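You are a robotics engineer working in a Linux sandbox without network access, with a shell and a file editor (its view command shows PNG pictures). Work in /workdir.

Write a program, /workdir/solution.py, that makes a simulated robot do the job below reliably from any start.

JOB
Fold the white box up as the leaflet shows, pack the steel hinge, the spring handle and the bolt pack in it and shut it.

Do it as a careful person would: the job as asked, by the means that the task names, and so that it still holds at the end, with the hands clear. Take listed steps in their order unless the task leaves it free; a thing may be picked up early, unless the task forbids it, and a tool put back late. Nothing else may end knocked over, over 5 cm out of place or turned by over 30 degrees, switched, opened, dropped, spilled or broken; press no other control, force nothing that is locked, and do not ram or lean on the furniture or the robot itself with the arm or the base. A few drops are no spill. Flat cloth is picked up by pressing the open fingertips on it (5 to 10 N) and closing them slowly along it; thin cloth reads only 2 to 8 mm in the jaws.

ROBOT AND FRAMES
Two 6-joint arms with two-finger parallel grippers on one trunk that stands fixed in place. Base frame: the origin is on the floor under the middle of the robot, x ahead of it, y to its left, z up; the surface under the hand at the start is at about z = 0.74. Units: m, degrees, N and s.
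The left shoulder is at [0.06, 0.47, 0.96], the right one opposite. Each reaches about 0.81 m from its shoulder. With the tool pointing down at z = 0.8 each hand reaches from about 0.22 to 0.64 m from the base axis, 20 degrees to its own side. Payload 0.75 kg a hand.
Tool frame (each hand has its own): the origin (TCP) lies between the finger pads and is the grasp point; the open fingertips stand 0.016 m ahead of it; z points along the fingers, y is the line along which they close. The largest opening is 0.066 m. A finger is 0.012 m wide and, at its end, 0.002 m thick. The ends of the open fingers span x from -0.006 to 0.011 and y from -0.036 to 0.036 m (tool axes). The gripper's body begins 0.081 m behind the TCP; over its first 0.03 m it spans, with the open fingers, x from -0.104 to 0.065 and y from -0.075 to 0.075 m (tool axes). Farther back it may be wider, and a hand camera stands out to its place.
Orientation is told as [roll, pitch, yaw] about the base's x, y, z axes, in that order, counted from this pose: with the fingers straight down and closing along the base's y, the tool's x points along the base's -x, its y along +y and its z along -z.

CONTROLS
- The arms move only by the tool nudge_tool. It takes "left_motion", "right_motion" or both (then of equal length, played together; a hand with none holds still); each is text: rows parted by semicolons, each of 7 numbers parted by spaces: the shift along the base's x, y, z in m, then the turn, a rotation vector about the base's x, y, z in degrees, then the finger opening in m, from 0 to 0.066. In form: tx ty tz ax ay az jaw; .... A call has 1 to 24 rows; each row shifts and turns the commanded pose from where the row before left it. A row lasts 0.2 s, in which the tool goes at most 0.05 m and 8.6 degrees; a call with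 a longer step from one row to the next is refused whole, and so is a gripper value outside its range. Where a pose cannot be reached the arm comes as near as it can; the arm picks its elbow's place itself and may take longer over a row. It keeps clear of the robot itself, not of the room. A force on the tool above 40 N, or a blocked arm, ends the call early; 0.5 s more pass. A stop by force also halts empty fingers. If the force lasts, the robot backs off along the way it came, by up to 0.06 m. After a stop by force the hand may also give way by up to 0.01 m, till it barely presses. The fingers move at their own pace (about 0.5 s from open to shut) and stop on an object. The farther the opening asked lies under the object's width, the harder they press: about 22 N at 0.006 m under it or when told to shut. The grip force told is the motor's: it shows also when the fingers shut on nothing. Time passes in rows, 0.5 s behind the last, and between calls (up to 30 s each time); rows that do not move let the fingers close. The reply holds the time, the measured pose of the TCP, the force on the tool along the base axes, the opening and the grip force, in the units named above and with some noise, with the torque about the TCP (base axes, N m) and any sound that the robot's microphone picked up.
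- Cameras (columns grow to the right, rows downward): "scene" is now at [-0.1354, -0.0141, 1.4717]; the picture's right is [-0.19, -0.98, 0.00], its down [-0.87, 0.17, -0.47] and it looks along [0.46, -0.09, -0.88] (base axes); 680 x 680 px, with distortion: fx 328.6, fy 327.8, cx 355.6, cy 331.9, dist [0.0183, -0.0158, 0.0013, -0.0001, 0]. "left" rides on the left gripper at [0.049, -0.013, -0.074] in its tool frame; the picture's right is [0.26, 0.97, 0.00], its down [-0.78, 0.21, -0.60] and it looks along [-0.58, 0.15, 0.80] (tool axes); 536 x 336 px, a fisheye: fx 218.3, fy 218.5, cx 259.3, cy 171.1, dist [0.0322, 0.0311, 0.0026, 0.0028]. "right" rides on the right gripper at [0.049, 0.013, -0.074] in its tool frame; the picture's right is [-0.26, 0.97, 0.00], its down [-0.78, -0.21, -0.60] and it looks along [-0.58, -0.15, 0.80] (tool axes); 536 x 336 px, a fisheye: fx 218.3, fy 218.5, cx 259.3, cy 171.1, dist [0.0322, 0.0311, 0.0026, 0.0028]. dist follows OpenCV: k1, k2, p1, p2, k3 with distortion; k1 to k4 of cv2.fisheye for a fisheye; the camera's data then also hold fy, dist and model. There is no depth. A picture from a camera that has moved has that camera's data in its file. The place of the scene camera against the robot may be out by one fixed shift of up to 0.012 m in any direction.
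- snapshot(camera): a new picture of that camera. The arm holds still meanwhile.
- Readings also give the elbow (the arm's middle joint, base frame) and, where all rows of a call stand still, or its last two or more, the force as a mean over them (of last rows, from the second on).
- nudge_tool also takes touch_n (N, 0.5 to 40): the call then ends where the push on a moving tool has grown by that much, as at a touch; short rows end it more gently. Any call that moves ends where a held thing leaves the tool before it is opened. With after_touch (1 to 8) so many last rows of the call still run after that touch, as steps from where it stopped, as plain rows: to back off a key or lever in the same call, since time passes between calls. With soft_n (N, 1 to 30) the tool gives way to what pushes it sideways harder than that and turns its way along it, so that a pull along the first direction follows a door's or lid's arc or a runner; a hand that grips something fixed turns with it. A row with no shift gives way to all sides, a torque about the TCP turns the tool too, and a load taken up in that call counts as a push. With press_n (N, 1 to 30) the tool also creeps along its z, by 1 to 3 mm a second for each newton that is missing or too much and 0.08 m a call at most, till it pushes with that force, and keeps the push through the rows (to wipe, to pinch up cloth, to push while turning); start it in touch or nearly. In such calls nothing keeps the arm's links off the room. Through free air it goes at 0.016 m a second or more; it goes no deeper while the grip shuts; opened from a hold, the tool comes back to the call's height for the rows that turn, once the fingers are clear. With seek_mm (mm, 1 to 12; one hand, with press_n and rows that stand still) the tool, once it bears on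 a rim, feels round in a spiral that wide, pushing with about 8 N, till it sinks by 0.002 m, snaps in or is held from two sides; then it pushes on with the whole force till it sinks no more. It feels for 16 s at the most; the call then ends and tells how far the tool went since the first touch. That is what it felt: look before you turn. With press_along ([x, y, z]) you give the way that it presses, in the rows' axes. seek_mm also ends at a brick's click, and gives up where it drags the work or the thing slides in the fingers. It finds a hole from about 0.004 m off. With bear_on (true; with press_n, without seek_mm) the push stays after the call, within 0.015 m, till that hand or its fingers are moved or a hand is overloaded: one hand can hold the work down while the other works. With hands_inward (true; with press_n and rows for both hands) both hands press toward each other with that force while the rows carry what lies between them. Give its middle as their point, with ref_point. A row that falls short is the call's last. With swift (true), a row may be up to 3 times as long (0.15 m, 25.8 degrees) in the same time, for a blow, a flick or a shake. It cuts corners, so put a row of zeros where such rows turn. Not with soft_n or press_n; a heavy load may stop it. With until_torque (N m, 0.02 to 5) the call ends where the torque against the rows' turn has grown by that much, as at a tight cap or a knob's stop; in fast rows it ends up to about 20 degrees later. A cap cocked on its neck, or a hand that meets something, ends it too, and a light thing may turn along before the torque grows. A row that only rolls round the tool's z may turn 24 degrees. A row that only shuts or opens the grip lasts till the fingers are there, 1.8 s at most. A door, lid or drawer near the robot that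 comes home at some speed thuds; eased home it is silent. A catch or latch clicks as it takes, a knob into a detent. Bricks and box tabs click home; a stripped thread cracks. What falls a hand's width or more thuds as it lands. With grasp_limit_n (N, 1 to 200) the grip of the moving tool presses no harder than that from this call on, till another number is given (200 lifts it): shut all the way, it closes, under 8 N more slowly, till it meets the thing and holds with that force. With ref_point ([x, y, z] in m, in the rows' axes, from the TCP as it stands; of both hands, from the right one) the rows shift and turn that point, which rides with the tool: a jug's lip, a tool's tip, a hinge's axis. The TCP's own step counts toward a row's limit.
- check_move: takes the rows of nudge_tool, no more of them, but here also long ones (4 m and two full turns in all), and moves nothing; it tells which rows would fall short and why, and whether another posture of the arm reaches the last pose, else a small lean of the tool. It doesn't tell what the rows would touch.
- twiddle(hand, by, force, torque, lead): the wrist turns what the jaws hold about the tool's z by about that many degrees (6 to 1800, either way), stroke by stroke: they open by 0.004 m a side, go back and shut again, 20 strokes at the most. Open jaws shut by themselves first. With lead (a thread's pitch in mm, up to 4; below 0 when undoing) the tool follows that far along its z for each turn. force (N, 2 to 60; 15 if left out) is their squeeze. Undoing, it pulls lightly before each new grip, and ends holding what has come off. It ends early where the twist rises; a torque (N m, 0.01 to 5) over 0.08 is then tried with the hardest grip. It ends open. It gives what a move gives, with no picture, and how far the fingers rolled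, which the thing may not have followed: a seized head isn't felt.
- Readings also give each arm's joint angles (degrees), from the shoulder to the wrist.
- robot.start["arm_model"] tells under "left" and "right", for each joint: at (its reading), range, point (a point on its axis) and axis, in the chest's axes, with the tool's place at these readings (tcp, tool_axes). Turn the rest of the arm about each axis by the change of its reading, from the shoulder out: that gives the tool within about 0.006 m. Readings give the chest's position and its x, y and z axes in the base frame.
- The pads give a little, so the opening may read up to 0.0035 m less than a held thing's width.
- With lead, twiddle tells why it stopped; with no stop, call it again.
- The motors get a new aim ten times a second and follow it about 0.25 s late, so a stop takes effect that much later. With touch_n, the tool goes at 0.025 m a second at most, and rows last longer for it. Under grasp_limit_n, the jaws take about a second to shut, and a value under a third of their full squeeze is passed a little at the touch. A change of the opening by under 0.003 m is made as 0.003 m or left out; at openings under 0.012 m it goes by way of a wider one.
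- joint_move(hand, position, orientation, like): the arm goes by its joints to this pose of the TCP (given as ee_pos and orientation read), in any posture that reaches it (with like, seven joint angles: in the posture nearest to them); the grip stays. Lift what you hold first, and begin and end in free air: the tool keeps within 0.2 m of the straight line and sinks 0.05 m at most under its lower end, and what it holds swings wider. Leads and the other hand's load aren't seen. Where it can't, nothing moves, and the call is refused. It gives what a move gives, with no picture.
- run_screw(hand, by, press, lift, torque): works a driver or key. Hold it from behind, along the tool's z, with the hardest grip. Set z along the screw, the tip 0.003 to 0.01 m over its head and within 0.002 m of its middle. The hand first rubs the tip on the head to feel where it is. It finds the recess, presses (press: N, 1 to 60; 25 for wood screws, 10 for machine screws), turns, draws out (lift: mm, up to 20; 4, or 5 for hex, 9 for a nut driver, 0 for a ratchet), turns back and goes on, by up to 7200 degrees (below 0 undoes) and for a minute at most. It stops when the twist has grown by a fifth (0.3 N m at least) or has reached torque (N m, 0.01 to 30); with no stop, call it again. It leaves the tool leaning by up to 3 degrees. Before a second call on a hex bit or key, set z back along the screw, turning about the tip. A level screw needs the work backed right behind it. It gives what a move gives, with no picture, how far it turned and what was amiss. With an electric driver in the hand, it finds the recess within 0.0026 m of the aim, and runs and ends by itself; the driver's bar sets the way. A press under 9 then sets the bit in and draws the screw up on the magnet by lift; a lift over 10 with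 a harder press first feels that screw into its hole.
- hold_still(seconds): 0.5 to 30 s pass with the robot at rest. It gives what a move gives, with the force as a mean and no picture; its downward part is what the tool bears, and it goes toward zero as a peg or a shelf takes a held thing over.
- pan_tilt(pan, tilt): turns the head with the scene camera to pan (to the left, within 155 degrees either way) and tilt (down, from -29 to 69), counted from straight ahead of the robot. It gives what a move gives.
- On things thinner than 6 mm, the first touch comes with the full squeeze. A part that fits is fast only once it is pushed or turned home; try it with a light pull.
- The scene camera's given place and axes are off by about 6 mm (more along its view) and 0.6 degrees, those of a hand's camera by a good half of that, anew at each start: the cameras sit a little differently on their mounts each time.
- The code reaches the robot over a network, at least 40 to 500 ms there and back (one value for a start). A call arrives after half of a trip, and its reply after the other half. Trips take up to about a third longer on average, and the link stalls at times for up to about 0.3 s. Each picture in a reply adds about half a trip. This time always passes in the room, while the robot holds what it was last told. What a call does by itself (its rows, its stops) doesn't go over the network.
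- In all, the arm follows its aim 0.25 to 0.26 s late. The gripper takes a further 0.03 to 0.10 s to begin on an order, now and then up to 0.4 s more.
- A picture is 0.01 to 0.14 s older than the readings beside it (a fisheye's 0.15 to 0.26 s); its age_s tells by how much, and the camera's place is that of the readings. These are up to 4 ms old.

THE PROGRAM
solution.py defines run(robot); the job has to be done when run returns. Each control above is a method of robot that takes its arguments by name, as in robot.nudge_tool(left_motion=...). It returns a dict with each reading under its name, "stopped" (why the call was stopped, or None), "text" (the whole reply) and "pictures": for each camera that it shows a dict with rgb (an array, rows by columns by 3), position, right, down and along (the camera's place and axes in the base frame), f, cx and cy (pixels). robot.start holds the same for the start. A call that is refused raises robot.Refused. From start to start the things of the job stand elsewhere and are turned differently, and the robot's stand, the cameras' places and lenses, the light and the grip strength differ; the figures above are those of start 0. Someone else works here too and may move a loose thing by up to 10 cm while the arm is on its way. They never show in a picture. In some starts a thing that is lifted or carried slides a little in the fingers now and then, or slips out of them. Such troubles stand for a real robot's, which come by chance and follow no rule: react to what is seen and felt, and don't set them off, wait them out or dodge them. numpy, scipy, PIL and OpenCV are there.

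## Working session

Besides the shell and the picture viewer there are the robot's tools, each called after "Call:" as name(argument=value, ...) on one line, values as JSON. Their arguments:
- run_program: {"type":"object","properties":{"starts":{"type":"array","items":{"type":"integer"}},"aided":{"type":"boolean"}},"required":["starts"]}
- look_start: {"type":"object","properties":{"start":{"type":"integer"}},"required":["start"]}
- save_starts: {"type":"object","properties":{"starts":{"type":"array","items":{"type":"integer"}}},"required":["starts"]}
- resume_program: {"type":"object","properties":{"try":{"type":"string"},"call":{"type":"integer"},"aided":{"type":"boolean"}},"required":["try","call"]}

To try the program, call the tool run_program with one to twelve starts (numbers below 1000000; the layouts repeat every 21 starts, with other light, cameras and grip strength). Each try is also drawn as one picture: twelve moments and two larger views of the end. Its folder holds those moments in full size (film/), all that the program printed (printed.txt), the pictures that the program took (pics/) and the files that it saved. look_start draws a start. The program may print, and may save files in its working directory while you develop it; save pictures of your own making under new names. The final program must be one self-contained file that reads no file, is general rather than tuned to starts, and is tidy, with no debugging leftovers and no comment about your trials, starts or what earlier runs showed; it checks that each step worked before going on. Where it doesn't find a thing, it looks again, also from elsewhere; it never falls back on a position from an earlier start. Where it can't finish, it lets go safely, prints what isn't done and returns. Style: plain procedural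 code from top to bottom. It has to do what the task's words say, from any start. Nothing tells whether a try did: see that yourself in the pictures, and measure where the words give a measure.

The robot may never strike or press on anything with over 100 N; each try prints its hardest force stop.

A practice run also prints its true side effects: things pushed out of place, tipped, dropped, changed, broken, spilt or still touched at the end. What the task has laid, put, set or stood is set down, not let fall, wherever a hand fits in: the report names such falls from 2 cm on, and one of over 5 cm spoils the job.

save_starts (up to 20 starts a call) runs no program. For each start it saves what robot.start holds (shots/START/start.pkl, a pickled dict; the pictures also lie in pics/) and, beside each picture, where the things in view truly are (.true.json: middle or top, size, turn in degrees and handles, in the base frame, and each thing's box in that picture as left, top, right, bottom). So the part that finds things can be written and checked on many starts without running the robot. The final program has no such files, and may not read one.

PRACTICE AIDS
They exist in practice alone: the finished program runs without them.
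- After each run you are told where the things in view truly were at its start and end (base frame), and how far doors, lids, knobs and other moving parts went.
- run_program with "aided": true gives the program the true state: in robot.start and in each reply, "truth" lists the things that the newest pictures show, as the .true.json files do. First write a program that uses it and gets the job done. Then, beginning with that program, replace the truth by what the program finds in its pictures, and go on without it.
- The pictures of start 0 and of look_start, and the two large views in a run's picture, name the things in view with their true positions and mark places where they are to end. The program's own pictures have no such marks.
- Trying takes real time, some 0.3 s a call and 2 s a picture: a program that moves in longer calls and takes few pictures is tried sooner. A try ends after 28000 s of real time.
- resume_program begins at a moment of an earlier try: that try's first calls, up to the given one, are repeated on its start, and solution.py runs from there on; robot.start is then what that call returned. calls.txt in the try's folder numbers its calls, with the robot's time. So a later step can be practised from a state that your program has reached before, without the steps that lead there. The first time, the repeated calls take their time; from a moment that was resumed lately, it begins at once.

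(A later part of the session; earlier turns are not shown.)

```bash
cd /workdir/dev; cat d_fold.py
```

```text
# ---------------------------------------------------------------- bringing the blank to the table's edge

# Degrees by which the fingertip turns in a slot before it takes the blank along.
TWIST_PLAY = 14


def tow_once(goal):
    """Put a fingertip in the far slot and draw the blank toward the goal."""
    def finger(x, y, z, twist=0):
        lean = np.clip(200 * (np.linalg.norm((S['box'][0] - SHOULDER['right'])[:2]) - 0.43), 12, 30)
        return at(x, y, z, (lean, 0), twist, 30, -1)

    start, path, press = S['box'], [], dict(press_n=3, press_along=DOWN)
    play = np.clip(in_box_axes(goal[0] + rz(goal[1]) @ (0.075, -0.05, 0))[1] + 50, -11, 11)
    twist = -TWIST_PLAY if np.linalg.norm(goal[0] - start[0]) > 0.06 else np.clip(2 * (goal[1] - start[1]), -TWIST_PLAY, TWIST_PLAY)
    approach(right=finger(62, -50, 40))
    move(right=finger(62, -50, 5), step=10)
    move(right=finger(62, -50, 5), rest=3, **press)
    move(right=finger(86, -50, 5), step=4, **press)
    for part in np.linspace(0, 1, 9)[1:]:
        S['box'] = blend(start, goal, part)
        path.append(finger(86 - 8 * part, -50 + play * min(1, 3 * part), 5, twist * min(1, 2 * part)))
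    move(right=path, step=7, turn=3, **press)
    lag = (path[-1][0] - actual('right')[0]) * (1, 1, 0)
    move(right=(path[-1][0] + lag,) + path[-1][1:], step=4, **press)
    move(right=path[-1], step=4, **press)
    lift_off('right', (-10, 0, 45))
    stand_by('right')


def overhang(x=65, y=118):
    """How far (mm) a spot, as a rule that where the near side is pressed down, lies beyond the table's edge."""
    return 1000 * (S['edge'] - table_place(box_point((x, y, 0)))[1])


def tow():
    """Bring the flat blank to the table's edge, so that its near side overhangs."""
    goal = work_places()[0]
    for _ in range(5):
        look()
        along, _, turn = offset_from(goal)
        if abs(along) < 24 and -13 < turn < 18 and 48 < overhang() < 84:
            return True
        tow_once(goal)
    return False


# ---------------------------------------------------------------- sides and ears

# Card springs back to about two thirds of its deepest bend, if that is kept up for so many seconds.
CREASE_TIME = 8
ANY_FOLD = np.arange(0, 121, 4)


def bend_of(name):
    """A panel's measured fold; a slight one can't be told from none."""
    return S['folds'][name] * (S['folds'][name] > 25)


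def standing(*names):
    """Look whether these panels stand up."""
    look(*({name: ANY_FOLD} for name in names))
    return all(S['folds'][name] > 55 for name in names)


def on_far_side(angle, jaw=0, out=19, finger=0, lean=20):
    """The hand round the far side when that stands at an angle, so many mm from its crease."""
    upright = at(-35, -86.5, 1.5 + out, (lean, 0), 90, jaw, finger)
    return swung(upright, (0, -86.5, 1.5), (-1, 0, 0), angle - 90)


def pinch_far_side(angle):
    approach(right=on_far_side(angle, 50, 90))
    move(right=on_far_side(angle, 50), step=15)
    set_jaw('right', 0)


def slide_by_far_side(goal):
    start, path = S['box'], []
    for part in np.linspace(0, 1, 6):
        S['box'] = blend(start, goal, part)
        path.append(shifted(on_far_side(85), UP))
    move(right=path, step=10, turn=4)
    set_jaw('right', 30)
    move(right=on_far_side(85, 30, 90), step=20)
    stand_by('right')


def bring_to(goal):
    """Slide the box to a place by its standing far side."""
    for _ in range(4):
        if (np.abs(offset_from(goal)) < (15, 9, 6)).all():
            return
        pinch_far_side(85)
        slide_by_far_side(goal)
        look({'far side': ANY_FOLD})
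    raise RuntimeError('the box does not come to its place')


def raise_far_side():
    """Tip the blank over the table's edge, so that a finger gets under the far side, and fold that up."""
    def thumb(z):
        return at(65, 118 + min(z, 0) / 6, z, (-15, -10), 90)

    def under(jaw, out=19):
        return shifted(on_far_side(42, jaw, out, -1, max(20, S['box'][1] - 36)), (0, -12, 3))

    if standing('far side'):
        return True
    if S['folds']['far side'] > 25:
        pinch_far_side(45)
    elif tow():
        approach(left=thumb(60), right=under(OPEN, 85))
        move(left=thumb(12), step=15)
        move(left=thumb(1 + 57 * overhang() / overhang(-35, -139.5)), step=5)
        move(right=under(OPEN), step=10)
        move(left=[thumb(0), thumb(12)], step=6)
        move(left=thumb(90), step=20)
        move(right=[under(jaw) for jaw in (54, 42, 30, 18, 0)], step=5, rest=3)
    else:
        return False
    move(right=[on_far_side(angle) for angle in (*range(55, 136, 10), *range(125, 84, -10))], step=10, turn=6)
    slide_by_far_side(work_places()[1])
    stand_by('left')
    return standing('far side')


def crease_side(finger, first):
    """Push a side over with a fingertip, from a first angle to well past upright, and let it come back."""
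    move(left=[finger(angle) for angle in (*range(first, 141, 10), 148)], step=10)
    wait(CREASE_TIME)
    move(left=[finger(angle) for angle in range(140, 69, -10)] + [shifted(finger(70), 45 * UP)], step=12)


def raise_near_side():
    """Hook the near side up where it overhangs, then crease the far one as deeply."""
    def near(angle):
        return at(42, 86.5 + 42 * cos(angle), 1.5 + 42 * sin(angle), (-28, -25 + max(angle, 0) / 10), 90, 40, 1)

    def far(angle):
        return at(42, -86.5 - 44 * cos(angle), 1.5 + 44 * sin(angle), (-26, -40 + angle / 6), 95)

    if standing('near side', 'far side'):
        return True
    bring_to(work_places()[1])
    holding, outside = at(-25, -3, 6, (24, 5), 10), shifted(near(-20), (0, 34, 0))
    approach(left=shifted(outside, 95 * UP), right=shifted(holding, 85 * UP))
    move(left=outside, step=20)
    hold_down('right', holding, 10)
    crease_side(near, -20)
    go(left=shifted(far(60), (0, -22, 50)))
    move(left=shifted(far(60), (0, -22, 5)), step=15)
    crease_side(far, 60)
    lift_off('right', 80 * UP)
    stand_by(*HANDS)
    return standing('near side', 'far side')


def fold_ear(hand, side, end):
    """Pinch an ear from above and swing it in, well past its place."""
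    sx, sy = ENDS[end], SIDES[side]

    def pinch(angle, jaw=0, z=30):
        flat = at(sx * 105.3, sy * 86.5, z, (0, 0), 270 if (side, end) == ('far', 'front') else 90, jaw)
        return swung(swung(flat, (sx * 78.3, sy * 86.5, 0), (0, 0, -sx * sy), angle), (0, sy * 86.5, 1.5), (sy, 0, 0), -3)

    first = bend_of(f'{side} {end} ear')
    go(**{hand: pinch(first, 50, 85)})
    move_hand(hand, pinch(first, 50), step=15)
    set_jaw(hand, 0)
    move_hand(hand, [pinch(angle) for angle in np.linspace(first, 149, 12)], step=10)
    wait(CREASE_TIME)
    move_hand(hand, [pinch(angle) for angle in np.linspace(149, 85, 5)], step=10)
    set_jaw(hand, 25)
    move_hand(hand, pinch(85, 25, 90), step=20)


def fold_ears(end, hand, helper, holding):
    ears = {side: f'{side} {end} ear' for side in SIDES}
    if standing(*ears.values()):
        return True
    bring_to(work_places()[2])
    approach(**{helper: shifted(holding(), 85 * UP)})
    hold_down(helper, holding(), 6)
    for side, ear in ears.items():
        if S['folds'][ear] <= 55:
            fold_ear(hand, side, end)
    lift_off(helper, 90 * UP)
    stand_by(*HANDS)
    return standing(*ears.values())


def fold_front_ears():
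    return fold_ears('front', 'left', 'right', lambda: at(-150, -10, 6, (10, 0), 90))


def fold_back_ears():
    return fold_ears('back', 'right', 'left', lambda: at(115, -40, 6, (-20, 0), 0))


# ---------------------------------------------------------------- the front wall

def on_floor():
    return at(-50, -4, 6, (28, 8), -10)


def astride_front(z, lean, jaw):
    return at(78, 8, z, (lean, -5), 0, jaw)


def inner_finger(x, z, jaw, lean):
    return at(x, 12, z, (lean, -8), 0, jaw, -1)


def measure_front():
    """Find which shape the front has: flat, creased, half raised, or rolled up."""
    view = look({'front wall': (0,)})
    shapes = [(0, 0, 0), (0, 22, 3), (0, 42, 5), (0, 55, 8), (90, 80, 100)]
    shapes += [(wall, *rest) for wall in (34, 42, 50) for rest in ((0, 0), (30, 5), (55, 8), (52, 54))]
    shapes = [dict(zip(('front wall', 'wall top', 'inner wall'), shape)) for shape in shapes]
    S['folds'].update(max(shapes, key=lambda shape: edge_evidence(view, {**S['folds'], **shape})))
    return S['folds']['front wall'], S['folds']['wall top']


def hook_up(holding, crease, radius, last):
    """Hook a panel up where it overhangs and crease it, while the other hand holds the card down behind it."""
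    def hook(angle, out=0):
        lean = -50 + 0.1 * max(angle, 0), 5 - 0.17 * angle
        return at(crease + radius * cos(angle) + out, 40 - 0.2 * angle, 3 + radius * sin(angle), lean, 0)

    bring_to(work_places()[2])
    outside = at(228, 45, -28, (-50, 8), 0)
    approach(left=shifted(outside, 120 * UP), right=shifted(holding(), 85 * UP))
    hold_down('right', holding(), 12)
    move(left=outside, step=20)
    move(left=[hook(angle) for angle in (-40, -20, 0, 10)], step=8)
    move(left=[hook(angle) for angle in np.linspace(20, last, 9)], step=8)
    wait(CREASE_TIME)
    move(left=[hook(0.8 * last), hook(0.6 * last, 5), hook(0.5 * last, 50), shifted(hook(last, 100), 70 * UP)], step=12)
    lift_off('right', 80 * UP)
    stand_by(*HANDS)


def crease_inner_wall():
    """Crease the inner wall beforehand, so that rolling it doesn't drive the front wall in between the sides."""
    if measure_front()[1] < 40:
        hook_up(lambda: at(105, -2, 6, (38, 0), 0), 134, 45, 108)
    return measure_front()[1] >= 40


def raise_front_wall():
    if S['folds']['front wall'] == 0:
        hook_up(lambda: at(15, -4, 6, (30, 8), -10), 83, 44, 88)
    return measure_front()[0] > 0


def tabs_clicked():
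    return ' '.join(S['heard']).count('click') >= 2


def squeeze_front():
    """Squeeze both front walls together, and roll the hand so that it draws the inner one down till its tabs click."""
    for lean in (10, 2, 10, -2, 2):
        move(left=[astride_front(18, lean, 28), astride_front(18, lean, 0)], step=5, turn=4, rest=6)
        if opening('left') < 6:
            break
        for more in (8, 16):
            if not tabs_clicked():
                move(left=astride_front(17, lean + more, 0), turn=4, rest=2)
        if tabs_clicked():
            break
    set_jaw('left', 34)
    move(left=[astride_front(25, 0, 34), astride_front(110, -10, 50)], step=15)


def roll_front():
    """Stand the front wall up with the outer finger, while the inner one takes the inner wall over the ears and down."""
    rolled = measure_front()[0] > 80
    if not rolled:
        bring_to(work_places()[2])
    approach(left=astride_front(90, -10, 40) if rolled else inner_finger(175, 135, 60, -47), right=shifted(on_floor(), 85 * UP))
    hold_down('right', on_floor(), 10)
    if not rolled:
        move(left=[inner_finger(x, 88, 60, -47) for x in (170, 110)], step=20)
        servo('left', [inner_finger(*place) for place in (
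            (80, 88, 60, -47), (58, 88, 60, -47), (47, 87, 60, -47), (46, 84, 58, -45), (46, 75, 55, -38), (43, 64, 54, -28),
            (42, 54, 53, -20), (44, 44, 50, -13), (49, 34, 44, -6), (55, 26, 37, 0), (60, 21, 31, 4))])
    squeeze_front()
    lift_off('right', 80 * UP)
    stand_by(*HANDS)
    if measure_front()[0] < 80 or not tabs_clicked():
        return False
    S['folds'].update({'near side': 89, 'far side': 89, 'near front ear': 90, 'far front ear': 90})
    return True


# ---------------------------------------------------------------- lid, wings and flap

LID_SCAN = {'back wall': np.arange(0, 97, 4), 'lid': np.arange(0, 33, 4)}


def on_front_wall(jaw=0, z=12):
    return at(78, -10, z, (0, -12), 0, jaw)


def anchor():
    """Hold the tray by its front wall with the left hand."""
    if not S['anchored']:
        approach(left=on_front_wall(40, 80))
        move(left=on_front_wall(40), step=15)
        set_jaw('left', 0)
        S['anchored'] = True


def lid_axes(wall, lid):
    """The lid's crease, the way along the lid and its inward normal, with the back wall and the lid at these angles."""
    crease = np.array([-81.5 - 53 * cos(wall), 0, 1.5 + 53 * sin(wall)])
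    return crease, np.array([-cos(wall + lid), 0, sin(wall + lid)]), np.array([sin(wall + lid), 0, cos(wall + lid)])


def raise_back_wall():
    """Tip the tray so that a finger gets under the flap, and fold the back wall and the lid up with it."""
    def finger(x, z, lean=45):
        return at(x, -40, z, (lean, 12), 90)

    def arc(angle, radius):
        return finger(-81.5 - radius * cos(angle), radius * sin(angle))

    def tipped(angle):
        return swung(on_front_wall(), (81.5, 0, 0), (0, 1, 0), angle)

    look(LID_SCAN)
    anchor()
    go(right=finger(-375, 90))
    move(right=finger(-360, 20), step=15)
    move(left=[tipped(5), tipped(11)], turn=3)
    move(right=finger(-305, 20), step=15)
    move(left=[tipped(8), tipped(4), tipped(0), on_front_wall(z=10)], right=[arc(angle, 222) for angle in (10, 15, 20, 25)], step=15)
    move(right=[arc(angle, 222 - angle / 5) for angle in range(35, 96, 10)], step=20)
    move(right=[finger(-40, 198), finger(-12, 188)], step=15)
    wait(CREASE_TIME)
    move(right=[finger(-80, 205), finger(-150, 200), finger(-230, 185), finger(-300, 200, 35)], step=20)
    stand_by('right')
    look(LID_SCAN)
    return S['folds']['back wall'] > 25


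def crease_wing(side):
    """Pinch a wing from the lid's free end, lift the lid by it to where the wrist turns well, and bend the wing in."""
    def pinch(lid, angle, jaw=0, back=0):
        _, along, inward = lid_axes(*lifted)
        out = np.array([0, SIDES[side] * cos(angle), 0]) + inward * sin(angle)
        crease, way, _ = lid_axes(*lid)
        return pointing(crease + (112 + back) * way + (0, SIDES[side] * 82.5, 0) + 27 * out, -along, np.cross(along, out), jaw)

    resting, lifted, first = (S['folds']['back wall'], S['folds']['lid']), (50, 14), bend_of(side + ' wing')
    go(right=pinch(resting, first, 60, 105))
    move(right=pinch(resting, first, 60), step=15)
    set_jaw('right', 0)
    move(right=[pinch(lifted, angle) for angle in np.linspace(first, 115, 10)], step=10)
    wait(CREASE_TIME)
    move(right=[pinch(lifted, angle) for angle in np.linspace(115, 60, 5)] + [pinch(resting, 60)], step=10)
    set_jaw('right', 25)
    move(right=pinch(resting, 60, 25, 105), step=20)


def crease_wings():
    wings = [side + ' wing' for side in SIDES]
    look(LID_SCAN, *({wing: ANY_FOLD} for wing in wings))
    anchor()
    for side in ('far', 'near'):
        if S['folds'][side + ' wing'] < 45:
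            crease_wing(side)
    stand_by('right')
    S['folds'].update(dict.fromkeys(wings, 60))
    look(LID_SCAN, *({wing: ANY_FOLD} for wing in wings))
    return all(S['folds'][wing] >= 45 for wing in wings)


def crease_flap():
    """Bend the flap in, and the lid back meanwhile, so that the hand stays clear of the tray."""
    def pinch(lowered, angle, jaw=0, back=0):
        crease, along, inward = lid_axes(S['folds']['back wall'] - 18 * lowered, S['folds']['lid'] - 12 * lowered)
        out = along * cos(angle) + inward * sin(angle)
        way = -out * cos(20) + (0, sin(20), 0)
        return pointing(crease + 153 * along + 18 * out - back * way, way, np.cross((0, 1, 0), out), jaw)

    look(LID_SCAN, {'flap': ANY_FOLD})
    anchor()
    first = bend_of('flap')
    go(right=pinch(0, first, 60, 60))
    move(right=pinch(0, first, 60), step=15)
    set_jaw('right', 0)
    move(right=[pinch(part, first + (100 - first) * part) for part in np.linspace(0, 1, 11)], step=10)
    wait(CREASE_TIME)
    move(right=[pinch(1 - part, 100 - 45 * part) for part in np.linspace(0, 1, 6)], step=10)
    set_jaw('right', 30)
    move(right=pinch(0, 55, 30, 50), step=20)
    set_jaw('left', 30)
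    move(left=on_front_wall(30, 90), step=15)
    S['anchored'] = False
    stand_by(*HANDS)
    S['folds']['flap'] = 54
    look(LID_SCAN, {'flap': ANY_FOLD})
    return S['folds']['flap'] >= 35


# ---------------------------------------------------------------- packing

def free_slots(name, packed):
    """Places in the tray for a part: the handle along the back wall, the others side by side before it."""
    if name == 'spring handle':
        slots = [(-34, y, turn) for y in (0, -10, -19, 15) for turn in (90, 270)]
    else:
        taken = [in_box_axes(S['parts'][other][0])[1] for other in packed if other != 'spring handle']
        aside = 35 if name == 'steel hinge' else 27
        slots = [(21, y, turn) for y in (-aside, aside) if all(y * other < 0 for other in taken) for turn in (0, 180)]
    return [(box_point((x, y, 0)), S['box'][1] + turn) for x, y, turn in slots]


def in_tray(name):
    x, y, _ = in_box_axes(part_corners(name, S['parts'][name])).T
    return -82 < x.min() and x.max() < 68 and np.abs(y).max() < 76


def pack():
    """Set the parts in the tray one by one, until all are seen to lie there."""
    for _ in range(7):
        view = look(LID_SCAN)
        for name in PARTS:
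            find_part(name, view)
        packed = [name for name in PARTS if in_tray(name)]
        if len(packed) == len(PARTS):
            return True
        plans = [(name, *plan_carry(name, dict.fromkeys(HANDS, free_slots(name, packed))))
                 for name in PARTS if name not in packed]
        *plan, least = max(plans, key=lambda plan: min(plan[-1], 1))
        if least < -8:
            raise RuntimeError(f'the {plan[0]} is out of reach')
        carry_part(*plan, 3, 75)
    return False


# ---------------------------------------------------------------- shutting

def behind_lid(wall, lid, out, inside=-1.5, lean=45):
    """The shut fingers so many mm out from the lid's crease and inside of its plane."""
    crease, along, inward = lid_axes(wall, lid)
    x, _, z = crease + out * along + inside * inward
    return at(x, -25, z, (lean, 12), -90)


def on_wing(side, wall, lid, out, away=0):
    """The open jaws astride the lid's side edge: one finger behind the lid, the other so many mm outside the wing."""
    crease, along, inward = lid_axes(wall, lid)
    sy = SIDES[side]
    outward, slant = np.array([0, sy, 0]), min(68, 186 - wall - lid) if side == 'near' else 126 - wall - lid
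    across, deep = outward * cos(22) + inward * sin(22), inward * cos(22) - outward * sin(22)
    depth = (OPEN * sin(22) - 1.5 - away) / cos(22) - 6 * sin(slant)
    point = crease + (105 + 5 * sy) * along + (82.5 + out) * outward + depth * deep - OPEN / 2 * across
    return pointing(point, cos(slant) * deep - sin(slant) * along, across, OPEN)


def on_flap(lid, out, jaw, depth, away=0):
    """One fingertip on the lid so many mm from its crease, the other at that depth outside the flap."""
    crease, along, inward = lid_axes(90, lid)
    tilt = np.degrees(np.arcsin(depth / jaw))
    across, deep = along * cos(tilt) + inward * sin(tilt), inward * cos(tilt) - along * sin(tilt)
    point = crease + (0, 10, 0) + out * along - (1.5 + away) * inward + jaw / 2 * across
    return pointing(point, cos(15) * deep - (0, sin(15), 0), across, jaw)


def lid_slope():
    return 180 - S['folds']['back wall'] - S['folds']['lid']


def tucked_in(*names):
    """Measure the lowered lid, and whether these of its flap and wings hang inside the tray or stick out over it."""
    view = look({'back wall': (88, 84), 'lid': np.arange(30, 97, 3), 'flap': (94, 66, 54, 40)})
    resting = min(72, 18 + 5 * lid_slope())
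    for name in names:
        S['folds'][name] = 92
        outside = scan_folds(view, {name: resting - np.array((0, 9, 18)) if name == 'flap' else (40, 25)})
        if edge_evidence(view, {**S['folds'], **outside}) > edge_evidence(view, S['folds']) + 10:
            S['folds'].update(outside)
    return all(S['folds'][name] > 90 for name in names)


def tuck_wings():
    """Lift the lid from behind, squeeze both wings in by its corners and lower it till they are between the sides."""
    def both(*places):
        return {'left': [on_wing('near', *place) for place in places], 'right': [on_wing('far', *place) for place in places]}

    look(LID_SCAN)
    approach(left=on_wing('near', 88, 18, 125, 25), right=behind_lid(25, 10, 225, 30, 52))
    move(right=[behind_lid(25, 10, 205, -35, 52), behind_lid(25, 10, 135, -25, 52)], step=20)
    move(right=[behind_lid(wall, 12, 135, -10, 52) for wall in (45, 60, 75)], step=20)
    move(right=[behind_lid(88, 15, 125), behind_lid(92, 22, 115)], step=20)
    wait(CREASE_TIME / 2)
    move(right=behind_lid(75, 14, 115, -25), step=20)
    go(right=on_wing('far', 75, 14, 35, 25))
    move(right=[on_wing('far', 75, 14, 35), on_wing('far', 88, 18, 35)], step=15)
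    move(left=on_wing('near', 88, 18, 35, 25), step=20)
    for place in (88, 18, 35), (88, 18, 5), (88, 18, -22), (91, 26, -22), (91, 34, -22), (91, 42, -22), (91, 52, -20), (91, 62, -10):
        move(**both(place), step=10)
    move(**both((91, 62, 20, 5), (91, 62, 30, 40), (91, 62, 50, 80)), step=12)
    stand_by(*HANDS)
    S['folds'].update({'near wing': 90, 'far wing': 90, 'near back ear': 90, 'far back ear': 90})
    look({'back wall': np.arange(24, 93, 4), 'lid': np.arange(0, 81, 4)})
    return lid_slope() < 45


def tuck_flap():
    """Squeeze the flap in by the lid's front edge and lower it behind the front wall; the other hand backs the box."""
    def backing(x, z=22):
        return at(x, -10, z, (30, 15), -90)

    tucked_in('flap')
    first = np.clip(87 - lid_slope(), 56, 74)
    approach(left=on_flap(first, 130, OPEN, 24, 50), right=backing(-125, 70))
    move(left=on_flap(first, 126, OPEN, 24, 12), right=[backing(-110), backing(-88)], step=12)
    for lid, *place, x in ((60, 124, OPEN, 24, -86), (61, 116, 52, 23, -82), (62, 108, 40, 22, -78), (64, 99, 38, 21, -75),
                      (70, 99, 38, 21, -75), (77, 99, 38, 21, -75), (84, 100, 38, 21, -76), (85, 103, OPEN, 17, -88)):
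        move(left=on_flap(max(lid, first), *place), right=backing(x), step=8, turn=5, rest=1)
    move(left=on_flap(88, 106, OPEN, 8), right=backing(-120, 60), step=12, turn=4)
    move(left=on_flap(88, 120, OPEN, 8, 70), right=backing(-150, 120), step=15)
    stand_by(*HANDS)
    return tucked_in('flap') and lid_slope() < 16


def press_lid():
    def finger(z):
        return at(45, 0, z, (-10, -15), 0)

    approach(left=finger(110))
    move(left=[finger(80), finger(55)], step=8)
    wait(CREASE_TIME)
    move(left=finger(120), step=15)
    stand_by('left')
    return tucked_in('flap', 'near wing', 'far wing') and lid_slope() < 4
```

```bash
cd /workdir/dev; cat b_see.py
```

```text
# ---------------------------------------------------------------- the box's shape

def strip(x0, y0, x1, y1):
    return [(x0, -y0), (x1, -y1), (x1, y1), (x0, y0)]


def list_panels():
    """For each panel: what it hangs on, a point of that crease, the way out from it, its outline when flat."""
    tab = [(191.5, 31), (194.5, 33), (194.5, 62), (191.5, 64), (191.5, 82), (141.5, 82)]
    panels = {
        'base': (None, (0, 0), (1, 0), strip(-81.5, 86.5, 81.5, 86.5)),
        'front wall': ('base', (81.5, 0), (1, 0), strip(81.5, 86.5, 134.5, 86.5)),
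        'wall top': ('front wall', (134.5, 0), (1, 0), strip(134.5, 84.5, 141.5, 84.5)),
        'inner wall': ('wall top', (141.5, 0), (1, 0), [(x, -y) for x, y in tab[::-1]] + tab),
        'back wall': ('base', (-81.5, 0), (-1, 0), strip(-81.5, 86.5, -134.5, 86.5)),
        'lid': ('back wall', (-134.5, 0), (-1, 0), strip(-134.5, 82.5, -287.5, 82.5)),
        'flap': ('lid', (-287.5, 0), (-1, 0), strip(-287.5, 80, -331.5, 68))}
    ear = np.array([(78.3, 89.5), (136.8, 89.5), (136.8, 128), (118, 138), (78.3, 138)])
    wall = np.array([(78.3, 86.5), (78.3, 139.5), (-78.3, 139.5), (-78.3, 86.5)])
    wing = np.array([(-140, 82.5), (-146, 100), (-165, 116), (-190, 127), (-264, 127), (-283, 82.5)])
    for side, sy in SIDES.items():
        panels[side + ' side'] = ('base', (0, 86.5 * sy), (0, sy), wall * (1, sy))
        panels[side + ' wing'] = ('lid', (0, 82.5 * sy), (0, sy), wing * (1, sy))
        for end, sx in ENDS.items():
            panels[f'{side} {end} ear'] = (side + ' side', (78.3 * sx, 0), (sx, 0), ear * (sx, sy))
    return panels


def draw_blank():
    """The flat blank in half millimetres, each panel by its number from 1 on."""
    sheet = np.zeros((600, 1120), np.uint8)
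    for number, outline in OUTLINES:
        cv2.fillPoly(sheet, [np.round((outline + SHEET_ORIGIN) * 2).astype(np.int32)], number + 1)
    for slot in SLOTS:
        cv2.fillPoly(sheet, [np.round((slot + SHEET_ORIGIN) * 2).astype(np.int32)], 0)
    return sheet


def panel_at(points):
    column, row = np.moveaxis(np.clip((points[..., :2] + SHEET_ORIGIN) * 2 + 0.5, 0, (1119, 599)).astype(int), -1, 0)
    return SHEET[row, column].astype(int) - 1


def sample_edges():
    """Points along all edges: their panel, place on the flat blank, way out, and whether the edge is a cut."""
    samples = []
    for number, outline in OUTLINES + [(0, slot) for slot in SLOTS]:
        for a, b in zip(outline, np.roll(outline, -1, 0)):
            length = np.linalg.norm(b - a)
            out = np.array([b[1] - a[1], a[0] - b[0]]) / length
            for part in (np.arange(length // 7) + 0.5) / max(length // 7, 1):
                point = a + (b - a) * part
                way = out if panel_at(point - 1.2 * out) == number else -out
                samples.append((number, (*point, 1.5), (*way, 0), panel_at(point + 1.2 * way) < 0))
    return [np.array(column) for column in zip(*samples)]


SIDES = {'near': 1, 'far': -1}
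ENDS = {'front': 1, 'back': -1}
PANELS = list_panels()
NUMBER = {name: number for number, name in enumerate(PANELS)}
ALL_PANELS = range(len(PANELS))
OUTLINES = [(NUMBER[name], np.array(panel[3], float)) for name, panel in PANELS.items()]
SLOTS = [np.array([(72.3, 29.5), (76.8, 29.5), (76.8, 65.5), (72.3, 65.5)]) * (1, sy) for sy in (1, -1)]
SHEET_ORIGIN = np.array([350, 150])
SHEET = draw_blank()
EDGE_PANEL, EDGE_POINT, EDGE_OUT, EDGE_CUT = sample_edges()


def panel_frames(frame, folds):
    """Turn and shift that take each panel from the flat blank (mm) to the base frame (mm)."""
    turns, shifts = [frame[1]], [1000 * frame[0]]
    for name, (parent, crease, out, _) in list(PANELS.items())[1:]:
        fold, crease = rot((out[1], -out[0], 0), folds[name]), np.array([*crease, 1.5])
        turns.append(turns[NUMBER[parent]] @ fold)
        shifts.append(shifts[NUMBER[parent]] + turns[NUMBER[parent]] @ (crease - fold @ crease))
    return np.array(turns), np.array(shifts)


def placed(frames, panel, flat):
    return (np.einsum('...ij,...j->...i', frames[0][panel], flat) + frames[1][panel]) / 1000


def first_hit(frames, eye, points):
    """How far beyond each point (mm; negative before it) the line of sight first meets the card."""
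    turns, shifts = frames
    start = np.einsum('kji,kj->ki', turns, 1000 * eye - shifts)[:, None]
    rays = 1000 * (points - eye) @ turns
    part = (1.5 - start[..., 2]) / (rays[..., 2] + 1e-9)
    hit = (panel_at(start + part[..., None] * rays) == np.arange(len(turns))[:, None]) & (part > 0)
    return (np.where(hit, part, np.inf).min(0) - 1) * np.linalg.norm(rays[0], axis=1)


def hanging_on(names):
    """The numbers of these panels and of all that hang on them."""
    names = set(names)
    for name, panel in PANELS.items():
        if panel[0] in names:
            names.add(name)
    return [NUMBER[name] for name in names]


def level_frame(box):
    return box[0], rz(box[1])


# ---------------------------------------------------------------- pictures

def corrected(axes, eye, errors):
    return Rotation.from_rotvec(errors[:3], degrees=True).as_matrix() @ axes, eye + errors[3:] / 1000


def camera_place(view, errors):
    """A camera's axes (as rows) and place, given the errors of its arm and its mount."""
    camera = view['camera']
    if camera == 'scene':
        return corrected(*S['mount'][camera], errors)
    tcp, tool = forward(camera, view['joints'] + joint_error(errors, view['load']))
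    axes, eye = corrected(*S['mount'][camera], errors[10:])
    return axes @ tool.T, tcp + tool @ eye


def project(view, points, place=None):
    axes, eye = place or view['place']
    x, y, z = np.moveaxis((points - eye) @ axes.T, -1, 0)
    k = view['dist']
    if view['model'] == 'fisheye':
        off_axis = np.hypot(x, y) + 1e-9
        angle = np.arctan2(off_axis, z)
        scale = angle * np.polyval([k[3], k[2], k[1], k[0], 1], angle ** 2) / off_axis
        u, v = x * scale, y * scale
    else:
        x, y = x / z, y / z
        r2 = np.minimum(x * x + y * y, 3)
        scale = np.polyval([k[4], k[1], k[0], 1], r2)
        u = x * scale + 2 * k[2] * x * y + k[3] * (r2 + 2 * x * x)
        v = y * scale + 2 * k[3] * x * y + k[2] * (r2 + 2 * y * y)
    return np.stack([u * view['f'] + view['cx'], v * view['fy'] + view['cy']], -1)


def sample(image, pixels):
    return map_coordinates(image, [pixels[..., 1], pixels[..., 0]], order=1, output=np.float32)


def robot_mask(view):
    """The pixels of the scene camera that the arms or the robot's deck may cover."""
    mask = np.zeros(view['rgb'].shape[:2], np.uint8)
    for hand in HANDS:
        middles, radii = balls(hand, true_joints(hand), opening(hand))
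        sizes = view['f'] * (radii + 0.008) / ((middles - view['place'][1]) @ view['place'][0][2])
        for pixel, size in zip(project(view, middles), sizes):
            cv2.circle(mask, tuple(int(v) for v in pixel), int(size + 1), 1, -1)
    deck = [(DECK_FRONT + 0.008, y, DECK_TOP) for y in np.linspace(-0.7, 0.5, 9)] + [(0, 0.5, DECK_TOP), (0, -0.7, DECK_TOP)]
    return cv2.fillPoly(mask, [project(view, np.array(deck)).astype(np.int32)], 1) > 0


def finger_mask(view):
    """The pixels of a hand's camera that show the robot or lie outside its lens's circle."""
    rows, columns = np.indices(view['dark'].shape)
    _, blobs = cv2.connectedComponents(cv2.morphologyEx(view['dark'].astype(np.uint8), cv2.MORPH_OPEN, disc(5)))
    rim = np.hypot(columns - view['cx'], rows - view['cy']) > 245
    joined = np.isin(blobs, np.r_[blobs[rim], blobs[0], blobs[-1]]) & (blobs > 0)
    return rim | (cv2.dilate(joined.astype(np.uint8), disc(7)) > 0)


def wood_colour(view, colour):
    """The table's colour in this camera, from the brownest part of where the table is."""
    pixels = project(view, on_table(*np.mgrid[0:0.6:0.006, 0.23:0.6:0.006]))
    seen = np.stack([sample(colour[..., k], pixels).ravel() for k in range(3)], -1)
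    seen = seen[seen[:, 0] > 0.4 * np.percentile(seen[:, 0], 90)]
    tint = np.log(seen[:, 2] / seen[:, 0])
    return np.median(seen[np.abs(tint - np.percentile(tint, 20)) < 0.12], 0)


def interpret(picture, camera):
    """The picture with its camera's place and with maps of what its pixels show."""
    view = dict(picture, camera=camera, rgb=np.asarray(picture['rgb']))
    if camera != 'scene':
        view['joints'] = inverse(camera, *reading(camera))
        view['load'] = gravity(camera, view['joints'])
    view['place'] = camera_place(view, S['errors'][camera])
    colour = cv2.GaussianBlur(view['rgb'].astype(np.float32), (0, 0), 0.8) + 4
    if camera not in S['wood']:
        S['wood'][camera] = wood_colour(view, colour)
    red, green, blue = np.moveaxis(np.log(colour / S['wood'][camera]), -1, 0)
    view['tint'] = blue - red
    view['blue'] = cv2.GaussianBlur(view['rgb'][..., 2].astype(np.float32), (0, 0), 0.5) + 4
    view['card'] = (view['tint'] > 0.2) & (blue > (-0.1 if camera == 'scene' else 0.4))
    view['yellow'] = (view['tint'] < -0.5) & (green > -0.4)
    view['wood'] = (np.abs(view['tint']) < 0.2) & (red > -0.7)
    view['dark'] = (red < -0.35) & (view['tint'] > 0.12) | (red < -0.9)
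    view['clear'] = ~(robot_mask(view) if camera == 'scene' else finger_mask(view))
    return view


def take(camera):
    return interpret(S['robot'].snapshot(camera=camera)['pictures'][camera], camera)


def strongest_fall(image, pixels, normals, window, allowed):
    """Along each normal, the allowed place where the image falls most, and whether it is a distinct one."""
    offsets = np.arange(-window - 0.5, window + 0.6, 0.5)
    line = pixels[:, None] + offsets[:, None] * normals[:, None]
    inside, outside = sample(image, line - normals[:, None]), sample(image, line + normals[:, None])
    fall = inside - outside
    peak = (fall[:, 1:-1] >= fall[:, :-2]) & (fall[:, 1:-1] > fall[:, 2:]) & (fall > 0.07 * (inside + outside))[:, 1:-1]
    peak &= allowed(line - 2 * normals[:, None], line + 2 * normals[:, None])[:, 1:-1]
    best = 1 + (peak * fall[:, 1:-1] * (2 - np.abs(offsets[1:-1]) / window)).argmax(1)
    before, top, after = (fall[np.arange(len(best)), best + k] for k in (-1, 0, 1))
    fine = 0.25 * (before - after) / np.minimum(before - 2 * top + after, -1e-6)
    return pixels + (offsets[best] + fine)[:, None] * normals, peak.any(1)


def level_plane(middle, reach, cell, height):
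    offsets = np.arange(-reach, reach + 1, cell) / 1000
    return np.stack(np.broadcast_arrays(middle[0] + offsets, middle[1] + offsets[:, None], TABLE + height / 1000), -1)


def disc(size):
    return cv2.getStructuringElement(cv2.MORPH_ELLIPSE, (int(size) | 1,) * 2)


def best_match(plane, marks, cell, shapes):
    """Where in the plane and at which heading a shape best covers the marks, and how well (1 at the most)."""
    best = (-np.inf,)
    for heading, polygons in shapes:
        half = int((max(np.abs(polygon).max() for polygon in polygons) + 14) / cell)
        fine = np.zeros((6 * half + 3,) * 2, np.uint8)
        for polygon in polygons:
            cv2.fillPoly(fine, [np.round(8 * (3 * (polygon / cell + half) + 1)).astype(np.int32)], 1, shift=3)
        body = cv2.resize(fine.astype(np.float32), (2 * half + 1,) * 2, interpolation=cv2.INTER_AREA)
        rim = cv2.dilate(body, disc(24 / cell)) - body
        pattern = 0.6 * body / body.sum() - 0.4 * rim / rim.sum()
        scores = cv2.matchTemplate(np.pad(marks.astype(np.float32), half), pattern, cv2.TM_CCORR)
        _, score, _, (i, j) = cv2.minMaxLoc(scores)
        best = max(best, (score, plane[j, i, 0], plane[j, i, 1], heading))
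    return (np.array([best[1], best[2], TABLE]), best[3]), best[0]


def shadow(eye, points, middle, height):
    """Points as seen from the eye on a level plane, in mm from a place in that plane."""
    part = (eye[2] - TABLE - height / 1000) / np.maximum(eye[2] - points[:, 2:], 0.02)
    return 1000 * (eye + (points - eye) * part - middle)[:, :2]


# ---------------------------------------------------------------- finding the box

def seek_box(view, box, reach, turn):
    """The box's rough place within reach mm and turn degrees of a guess, and how well it fits there."""
    shapes = []
    for heading in box[1] + np.arange(-turn, turn + 1, 2.5):
        frames = panel_frames((box[0], rz(heading)), S['folds'])
        corners = [placed(frames, number, np.c_[outline, np.full(len(outline), 1.5)]) for number, outline in OUTLINES]
        shapes.append((heading, [shadow(view['place'][1], points, box[0], 2) for points in corners]))
    plane = level_plane(box[0], reach + 340, 4, 2)
    marks = sample((2.0 * view['card'] - 1) * view['clear'], project(view, plane))
    along, across = table_place(plane)
    return best_match(plane, marks * (across < 0.64) * (along < S['end']), 4, shapes)[0]


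def visible_edges(view, frames, panels):
    """The edge points of these panels that the view shows, and whether card lies behind them."""
    eye = view['place'][1]
    chosen = np.isin(EDGE_PANEL, panels)
    panel, flat, cut = EDGE_PANEL[chosen], EDGE_POINT[chosen], EDGE_CUT[chosen]
    out, face = np.einsum('nij,nj->ni', frames[0][panel], EDGE_OUT[chosen]), frames[0][panel][..., 2]
    middle = placed(frames, panel, flat)
    sight = middle - eye
    across = unit(np.cross(np.cross(out, face), sight))
    probe = across * np.sign((across * out).sum(1, keepdims=True)) * np.linalg.norm(sight, axis=1)[:, None] / view['f']
    flat = flat - 1.5 * UP * np.sign((sight * face).sum(1, keepdims=True))
    point = placed(frames, panel, flat)
    pixel = project(view, point)
    normal = unit(project(view, point + probe) - pixel)
    hits = first_hit(frames, eye, np.concatenate([middle + k * probe for k in (0, -2.5, 1.2, 2.5)])).reshape(4, -1)
    backed = np.isfinite(hits[2:]).any(0)
    lined = cut & ((out * unit(sight)).sum(1) < -0.35)
    shown = (hits[0] > -7) & np.isfinite(hits[1]) & (lined | ~backed) & (sample(view['clear'], pixel) > 0.99)
    return panel[shown], flat[shown], pixel[shown], normal[shown], backed[shown]


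def match_outline(view, frames, panels, window):
    """Points of the box's outline, each with the card's edge next to it in the picture; also how many were sought."""
    def card_ends(inner, outer):
        return (sample(view['card'], inner) > 0.5) & (sample(~view['card'] & view['clear'], outer) > 0.5)

    panel, flat, pixel, normal, backed = visible_edges(view, frames, panels)
    target, found = strongest_fall(view['blue'], pixel, normal, window, card_ends)
    found &= ~backed
    return (panel[found], flat[found], target[found], normal[found]), np.count_nonzero(~backed)


def misses(view, frames, matches, place=None):
    panel, flat, target, normal = matches
    return ((project(view, placed(frames, panel, flat), place) - target) * normal).sum(1)


def fit_box(view, box, panels, free=(), windows=(5, 3, 2), level=True):
    """Draw the model onto the picture's edges. Gives the place, the folds, the edges that fit, and their share."""
    def state(x):
        tilt = Rotation.from_rotvec(x[3:6], degrees=True).as_matrix()
        folds = {**S['folds'], **{name: S['folds'][name] + change for name, change in zip(free, x[6:])}}
        return (box[0] + x[:3] / 1000, tilt @ rz(box[1])), folds

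    doubt = np.array(([30, 30, 0.01, 0.01, 0.01, 10] if level else [30, 30, 30, 10, 10, 10]) + [20] * len(free))
    x = np.zeros(len(doubt))
    for window in windows:
        matches, sought = match_outline(view, panel_frames(*state(x)), panels, window)
        x = least_squares(lambda x: np.r_[misses(view, panel_frames(*state(x)), matches), x / doubt], x,
                          loss='cauchy', f_scale=window / 4, x_scale=doubt, max_nfev=15).x
    good = np.abs(misses(view, panel_frames(*state(x)), matches)) < 1
    found = np.r_[box[0][:2] + x[:2] / 1000, TABLE], box[1] + x[5]
    return found, state(x)[1], tuple(part[good] for part in matches), good.sum() / max(sought, 30)


def edge_evidence(view, folds):
    """How much more speaks for than against the box's edges lying where these folds put them.

    Against other card, a cut edge shows as a line of its brown core.
    """
    _, _, pixel, normal, backed = visible_edges(view, panel_frames(level_frame(S['box']), folds), ALL_PANELS)
    across = pixel + np.array([-2, -1, 0, 0.7, 1.4, 2.7])[:, None, None] * normal
    tint, blue = sample(view['tint'], across), sample(view['blue'], across)
    card = sample(view['card'], across)
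    line = card[5] * ((tint[0] + tint[5]) / 2 - tint[2:5].min(0)) / 0.08
    step = np.maximum((tint[1] - tint[4]) / 0.35, np.log(blue[1] / (blue[4] + 1e-3) + 1e-3) / 0.9)
    return (card[0] * np.where(backed, 3 * np.clip(line, 0, 1), 2 * np.clip(step, 0, 1)) - 1 - 0.4 * backed).sum()


def scan_folds(view, ranges):
    """The angles, out of a range for each named fold, that best suit the view."""
    grid = np.stack(np.meshgrid(*ranges.values()), -1).reshape(-1, len(ranges))
    scores = [edge_evidence(view, {**S['folds'], **dict(zip(ranges, angles))}) for angles in grid]
    return dict(zip(ranges, grid[np.argmax(scores)].astype(float)))


# ---------------------------------------------------------------- calibration on the flat blank

# The outline of an open fingertip as the hand's camera sees it, in tool axes (mm).
FINGERTIP = np.array([(11.5, 42.9, 0), (9.1, 33.3, 16), (-0.9, 33, 15.3), (-6.3, 34.4, 0)])

# How far off these are apt to be: joints (degrees), their give (degrees per N m), a camera's axes and place (mm).
ARM_DOUBT = np.array([1.5, 1.5, 1.5, 2.5, 2.5, 2.5, 0.1, 0.25, 2, 2, 0.35, 0.35, 0.35, 4, 4, 4])
SCENE_DOUBT = np.array([0.6, 0.6, 0.6, 8, 8, 8])


def finger_misses(hand, matches, errors):
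    view, points, target, normal = matches
    return ((project(view, points, corrected(*S['mount'][hand], errors)) - target) * normal).sum(1)


def match_fingers(hand, views):
    """The open fingertips' outline, found where all of a hand's pictures are dark."""
    image = np.max([cv2.GaussianBlur(view['rgb'][..., 0].astype(np.float32), (0, 0), 0.6) for view in views], 0) + 4
    lines = [np.linspace(a, b, 8)[1:-1] for a, b in zip(FINGERTIP, FINGERTIP[1:])]
    lines = np.array([line * (1, side, 1) for side in (1, -1) for line in lines]) / 1000
    points, shift = lines.reshape(-1, 3), np.zeros(3)
    for window in (20, 12, 6, 3, 2):
        place = corrected(*S['mount'][hand], np.r_[0, 0, 0, shift])
        pixel = project(views[0], lines, place)
        normal = unit(pixel[:, -1] - pixel[:, 0])[:, ::-1] * (1, -1)
        inward = pixel.reshape(2, -1, 2).mean(1).repeat(3, 0) - pixel.mean(1)
        normal = (normal * np.sign((normal * inward).sum(1, keepdims=True))).repeat(6, 0)
        target, found = strongest_fall(image, pixel.reshape(-1, 2), normal, window,
                                       lambda bright, dark: sample(image, bright) > 1.6 * sample(image, dark))
        matches = views[0], points[found], target[found], normal[found]
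        shift = least_squares(lambda x: np.r_[finger_misses(hand, matches, np.r_[0, 0, 0, x]), x / 6], shift,
                              loss='cauchy', f_scale=window / 4).x
    return matches


def match_blank(view):
    """The flat blank's edges in a view whose camera may be well off its given place; None if they don't fit."""
    for tilt in sorted(product((0, -5, 5), repeat=2), key=np.linalg.norm):
        tilted = dict(view, place=corrected(*view['place'], np.r_[tilt, 0, 0, 0, 0]))
        box = seek_box(tilted, S['box'], 50, 10)
        _, _, matches, share = fit_box(tilted, box, ALL_PANELS, windows=(22, 14, 8, 4, 2, 2), level=False)
        if share > 0.6 and len(matches[0]) > 40:
            return matches
    return None


def calibrate():
    """Fit the errors of arms and cameras, and the blank's place in each survey, to all the surveys' pictures."""
    surveys = S['surveys']
    fingers = {hand: match_fingers(hand, [view for _, seen in surveys for view, _ in seen if view['camera'] == hand])
               for hand in HANDS}

    def state(x):
        places = [(box[0] + (dx / 1000, dy / 1000, 0), box[1] + turn)
                  for (box, _), (dx, dy, turn) in zip(surveys, x[38:].reshape(-1, 3))]
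        return {'left': x[:16], 'right': x[16:32], 'scene': x[32:38]}, places

    def residuals(x):
        errors, places = state(x)
        parts = [x / doubt] + [finger_misses(hand, fingers[hand], errors[hand][10:]) for hand in HANDS]
        for (middle, heading), (_, seen) in zip(places, surveys):
            for view, (_, flat, target, normal) in seen:
                place = camera_place(view, errors[view['camera']])
                pixel = project(view, middle + flat @ rz(heading).T / 1000, place)
                parts.append(((pixel - target) * normal).sum(1) * (1.5 if view['camera'] == 'scene' else 0.4))
        return np.concatenate(parts)

    doubt = np.r_[ARM_DOUBT, ARM_DOUBT, SCENE_DOUBT, [40, 40, 5] * len(surveys)]
    x = least_squares(residuals, np.zeros(len(doubt)), loss='soft_l1', x_scale=doubt, max_nfev=25).x
    S['errors'], places = state(x)
    S['box'] = places[-1]


# ---------------------------------------------------------------- finding the table and the parts

# For each part: its length and width, the height of its outline, and the width at which it is gripped (mm).
PARTS = {'spring handle': (100, 24, 22, 22), 'steel hinge': (70, 50, 7, 16), 'bolt pack': (55, 40, 20, 40)}
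TABLE_THICKNESS = 0.025


def measure_table(view):
    """How far across the table's near edge lies, and how far along its end."""
    along, across = np.mgrid[0.2:0.85:0.002, 0.1:0.6:0.002]
    top = sample(view['wood'], project(view, on_table(along, across))) > 0.5
    side = sample(view['wood'], project(view, on_table(along, across, -TABLE_THICKNESS))) > 0.5
    top, side = (cv2.morphologyEx(wood.astype(np.uint8), cv2.MORPH_OPEN, np.ones((7, 7))) for wood in (top, side))
    if side[50:200].any(1).mean() < 0.5:
        raise RuntimeError('the table is not in sight')
    S['edge'] = np.percentile(across[0][side[50:200].argmax(1)][side[50:200].any(1)], 35)
    S['end'] = np.median(along[-1, 0] - 0.002 * top[::-1, 70:].argmax(0))


def part_corners(name, place):
    length, width, height, _ = PARTS[name]
    corners = [(x * length, y * width, z * height) for x in (-0.5, 0, 0.5) for y in (-0.5, 0.5) for z in (0, 1)]
    return place[0] + np.array(corners) @ rz(place[1]).T / 1000


def part_marks(view, name, plane, cell, on_card):
    """From 1 where the plane looks like that part to -1 where it doesn't; 0 where the view can't tell."""
    def blobs(marks, gaps, size=0):
        marks = cv2.morphologyEx(np.float32(marks), cv2.MORPH_CLOSE, disc(gaps / cell))
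        return cv2.morphologyEx(marks, cv2.MORPH_OPEN, disc(size / cell))

    pixels = project(view, plane)
    dark, yellow, blue = (sample(view[key], pixels) for key in ('dark', 'yellow', 'blue'))
    card = first_hit(panel_frames(level_frame(S['box']), S['folds']), view['place'][1], plane.reshape(-1, 3))
    card = card.reshape(plane.shape[:2])
    if name != 'spring handle':
        marks = blobs(yellow, 14) if name == 'bolt pack' else blobs(dark, 8)
        marks, known = marks - blobs(marks, 0, 80), card > -8
    elif on_card:
        marks = blobs(blue < 0.65 * cv2.dilate(blue, disc(20 / cell)), 9)
        known = (card > -8) & np.isfinite(card) & (cv2.dilate(blobs(dark + yellow, 8, 32), disc(8 / cell)) < 0.5)
    else:
        marks = blobs(sample(view['tint'] > 0.17, pixels), 5)
        marks, known = marks - blobs(marks, 0, 38), cv2.erode(np.uint8(np.isinf(card)), disc(10 / cell))
    along, across = table_place(plane)
    return (2 * marks - 1) * known * sample(view['clear'], pixels) * (across > S['edge'] - 0.04) * (across < 0.66) * (along < S['end'])


def seek_part(view, name, near, reach):
    """A part's middle and the heading of its long axis within about reach mm of a place; None if it isn't there."""
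    height, best = PARTS[name][2] / 2, (0.5, None)
    for on_card in (False, True) if name == 'spring handle' else (False,):
        found = near, 0.0
        for cell, headings, around in ((3, np.arange(0, 180, 9), reach), (1.2, np.arange(-9, 10, 1.5), 10)):
            shapes = []
            for heading in found[1] + headings:
                outline = shadow(view['place'][1], part_corners(name, (found[0], heading)), found[0], height)
                # Only the middle of the shiny handle stands out, for its flanks mirror what it lies on.
                if name == 'spring handle':
                    outline = np.array(strip(-42, 9, 42, 9) if on_card else strip(-48, 7, 48, 7)) @ rz(heading)[:2, :2].T
                shapes.append((heading, [cv2.convexHull(outline.astype(np.float32))[:, 0]]))
            plane = level_plane(found[0], around + 70, cell, height)
            found, score = best_match(plane, part_marks(view, name, plane, cell, on_card), cell, shapes)
        best = max(best, (score, found), key=lambda match: match[0])
    return best[1]
```

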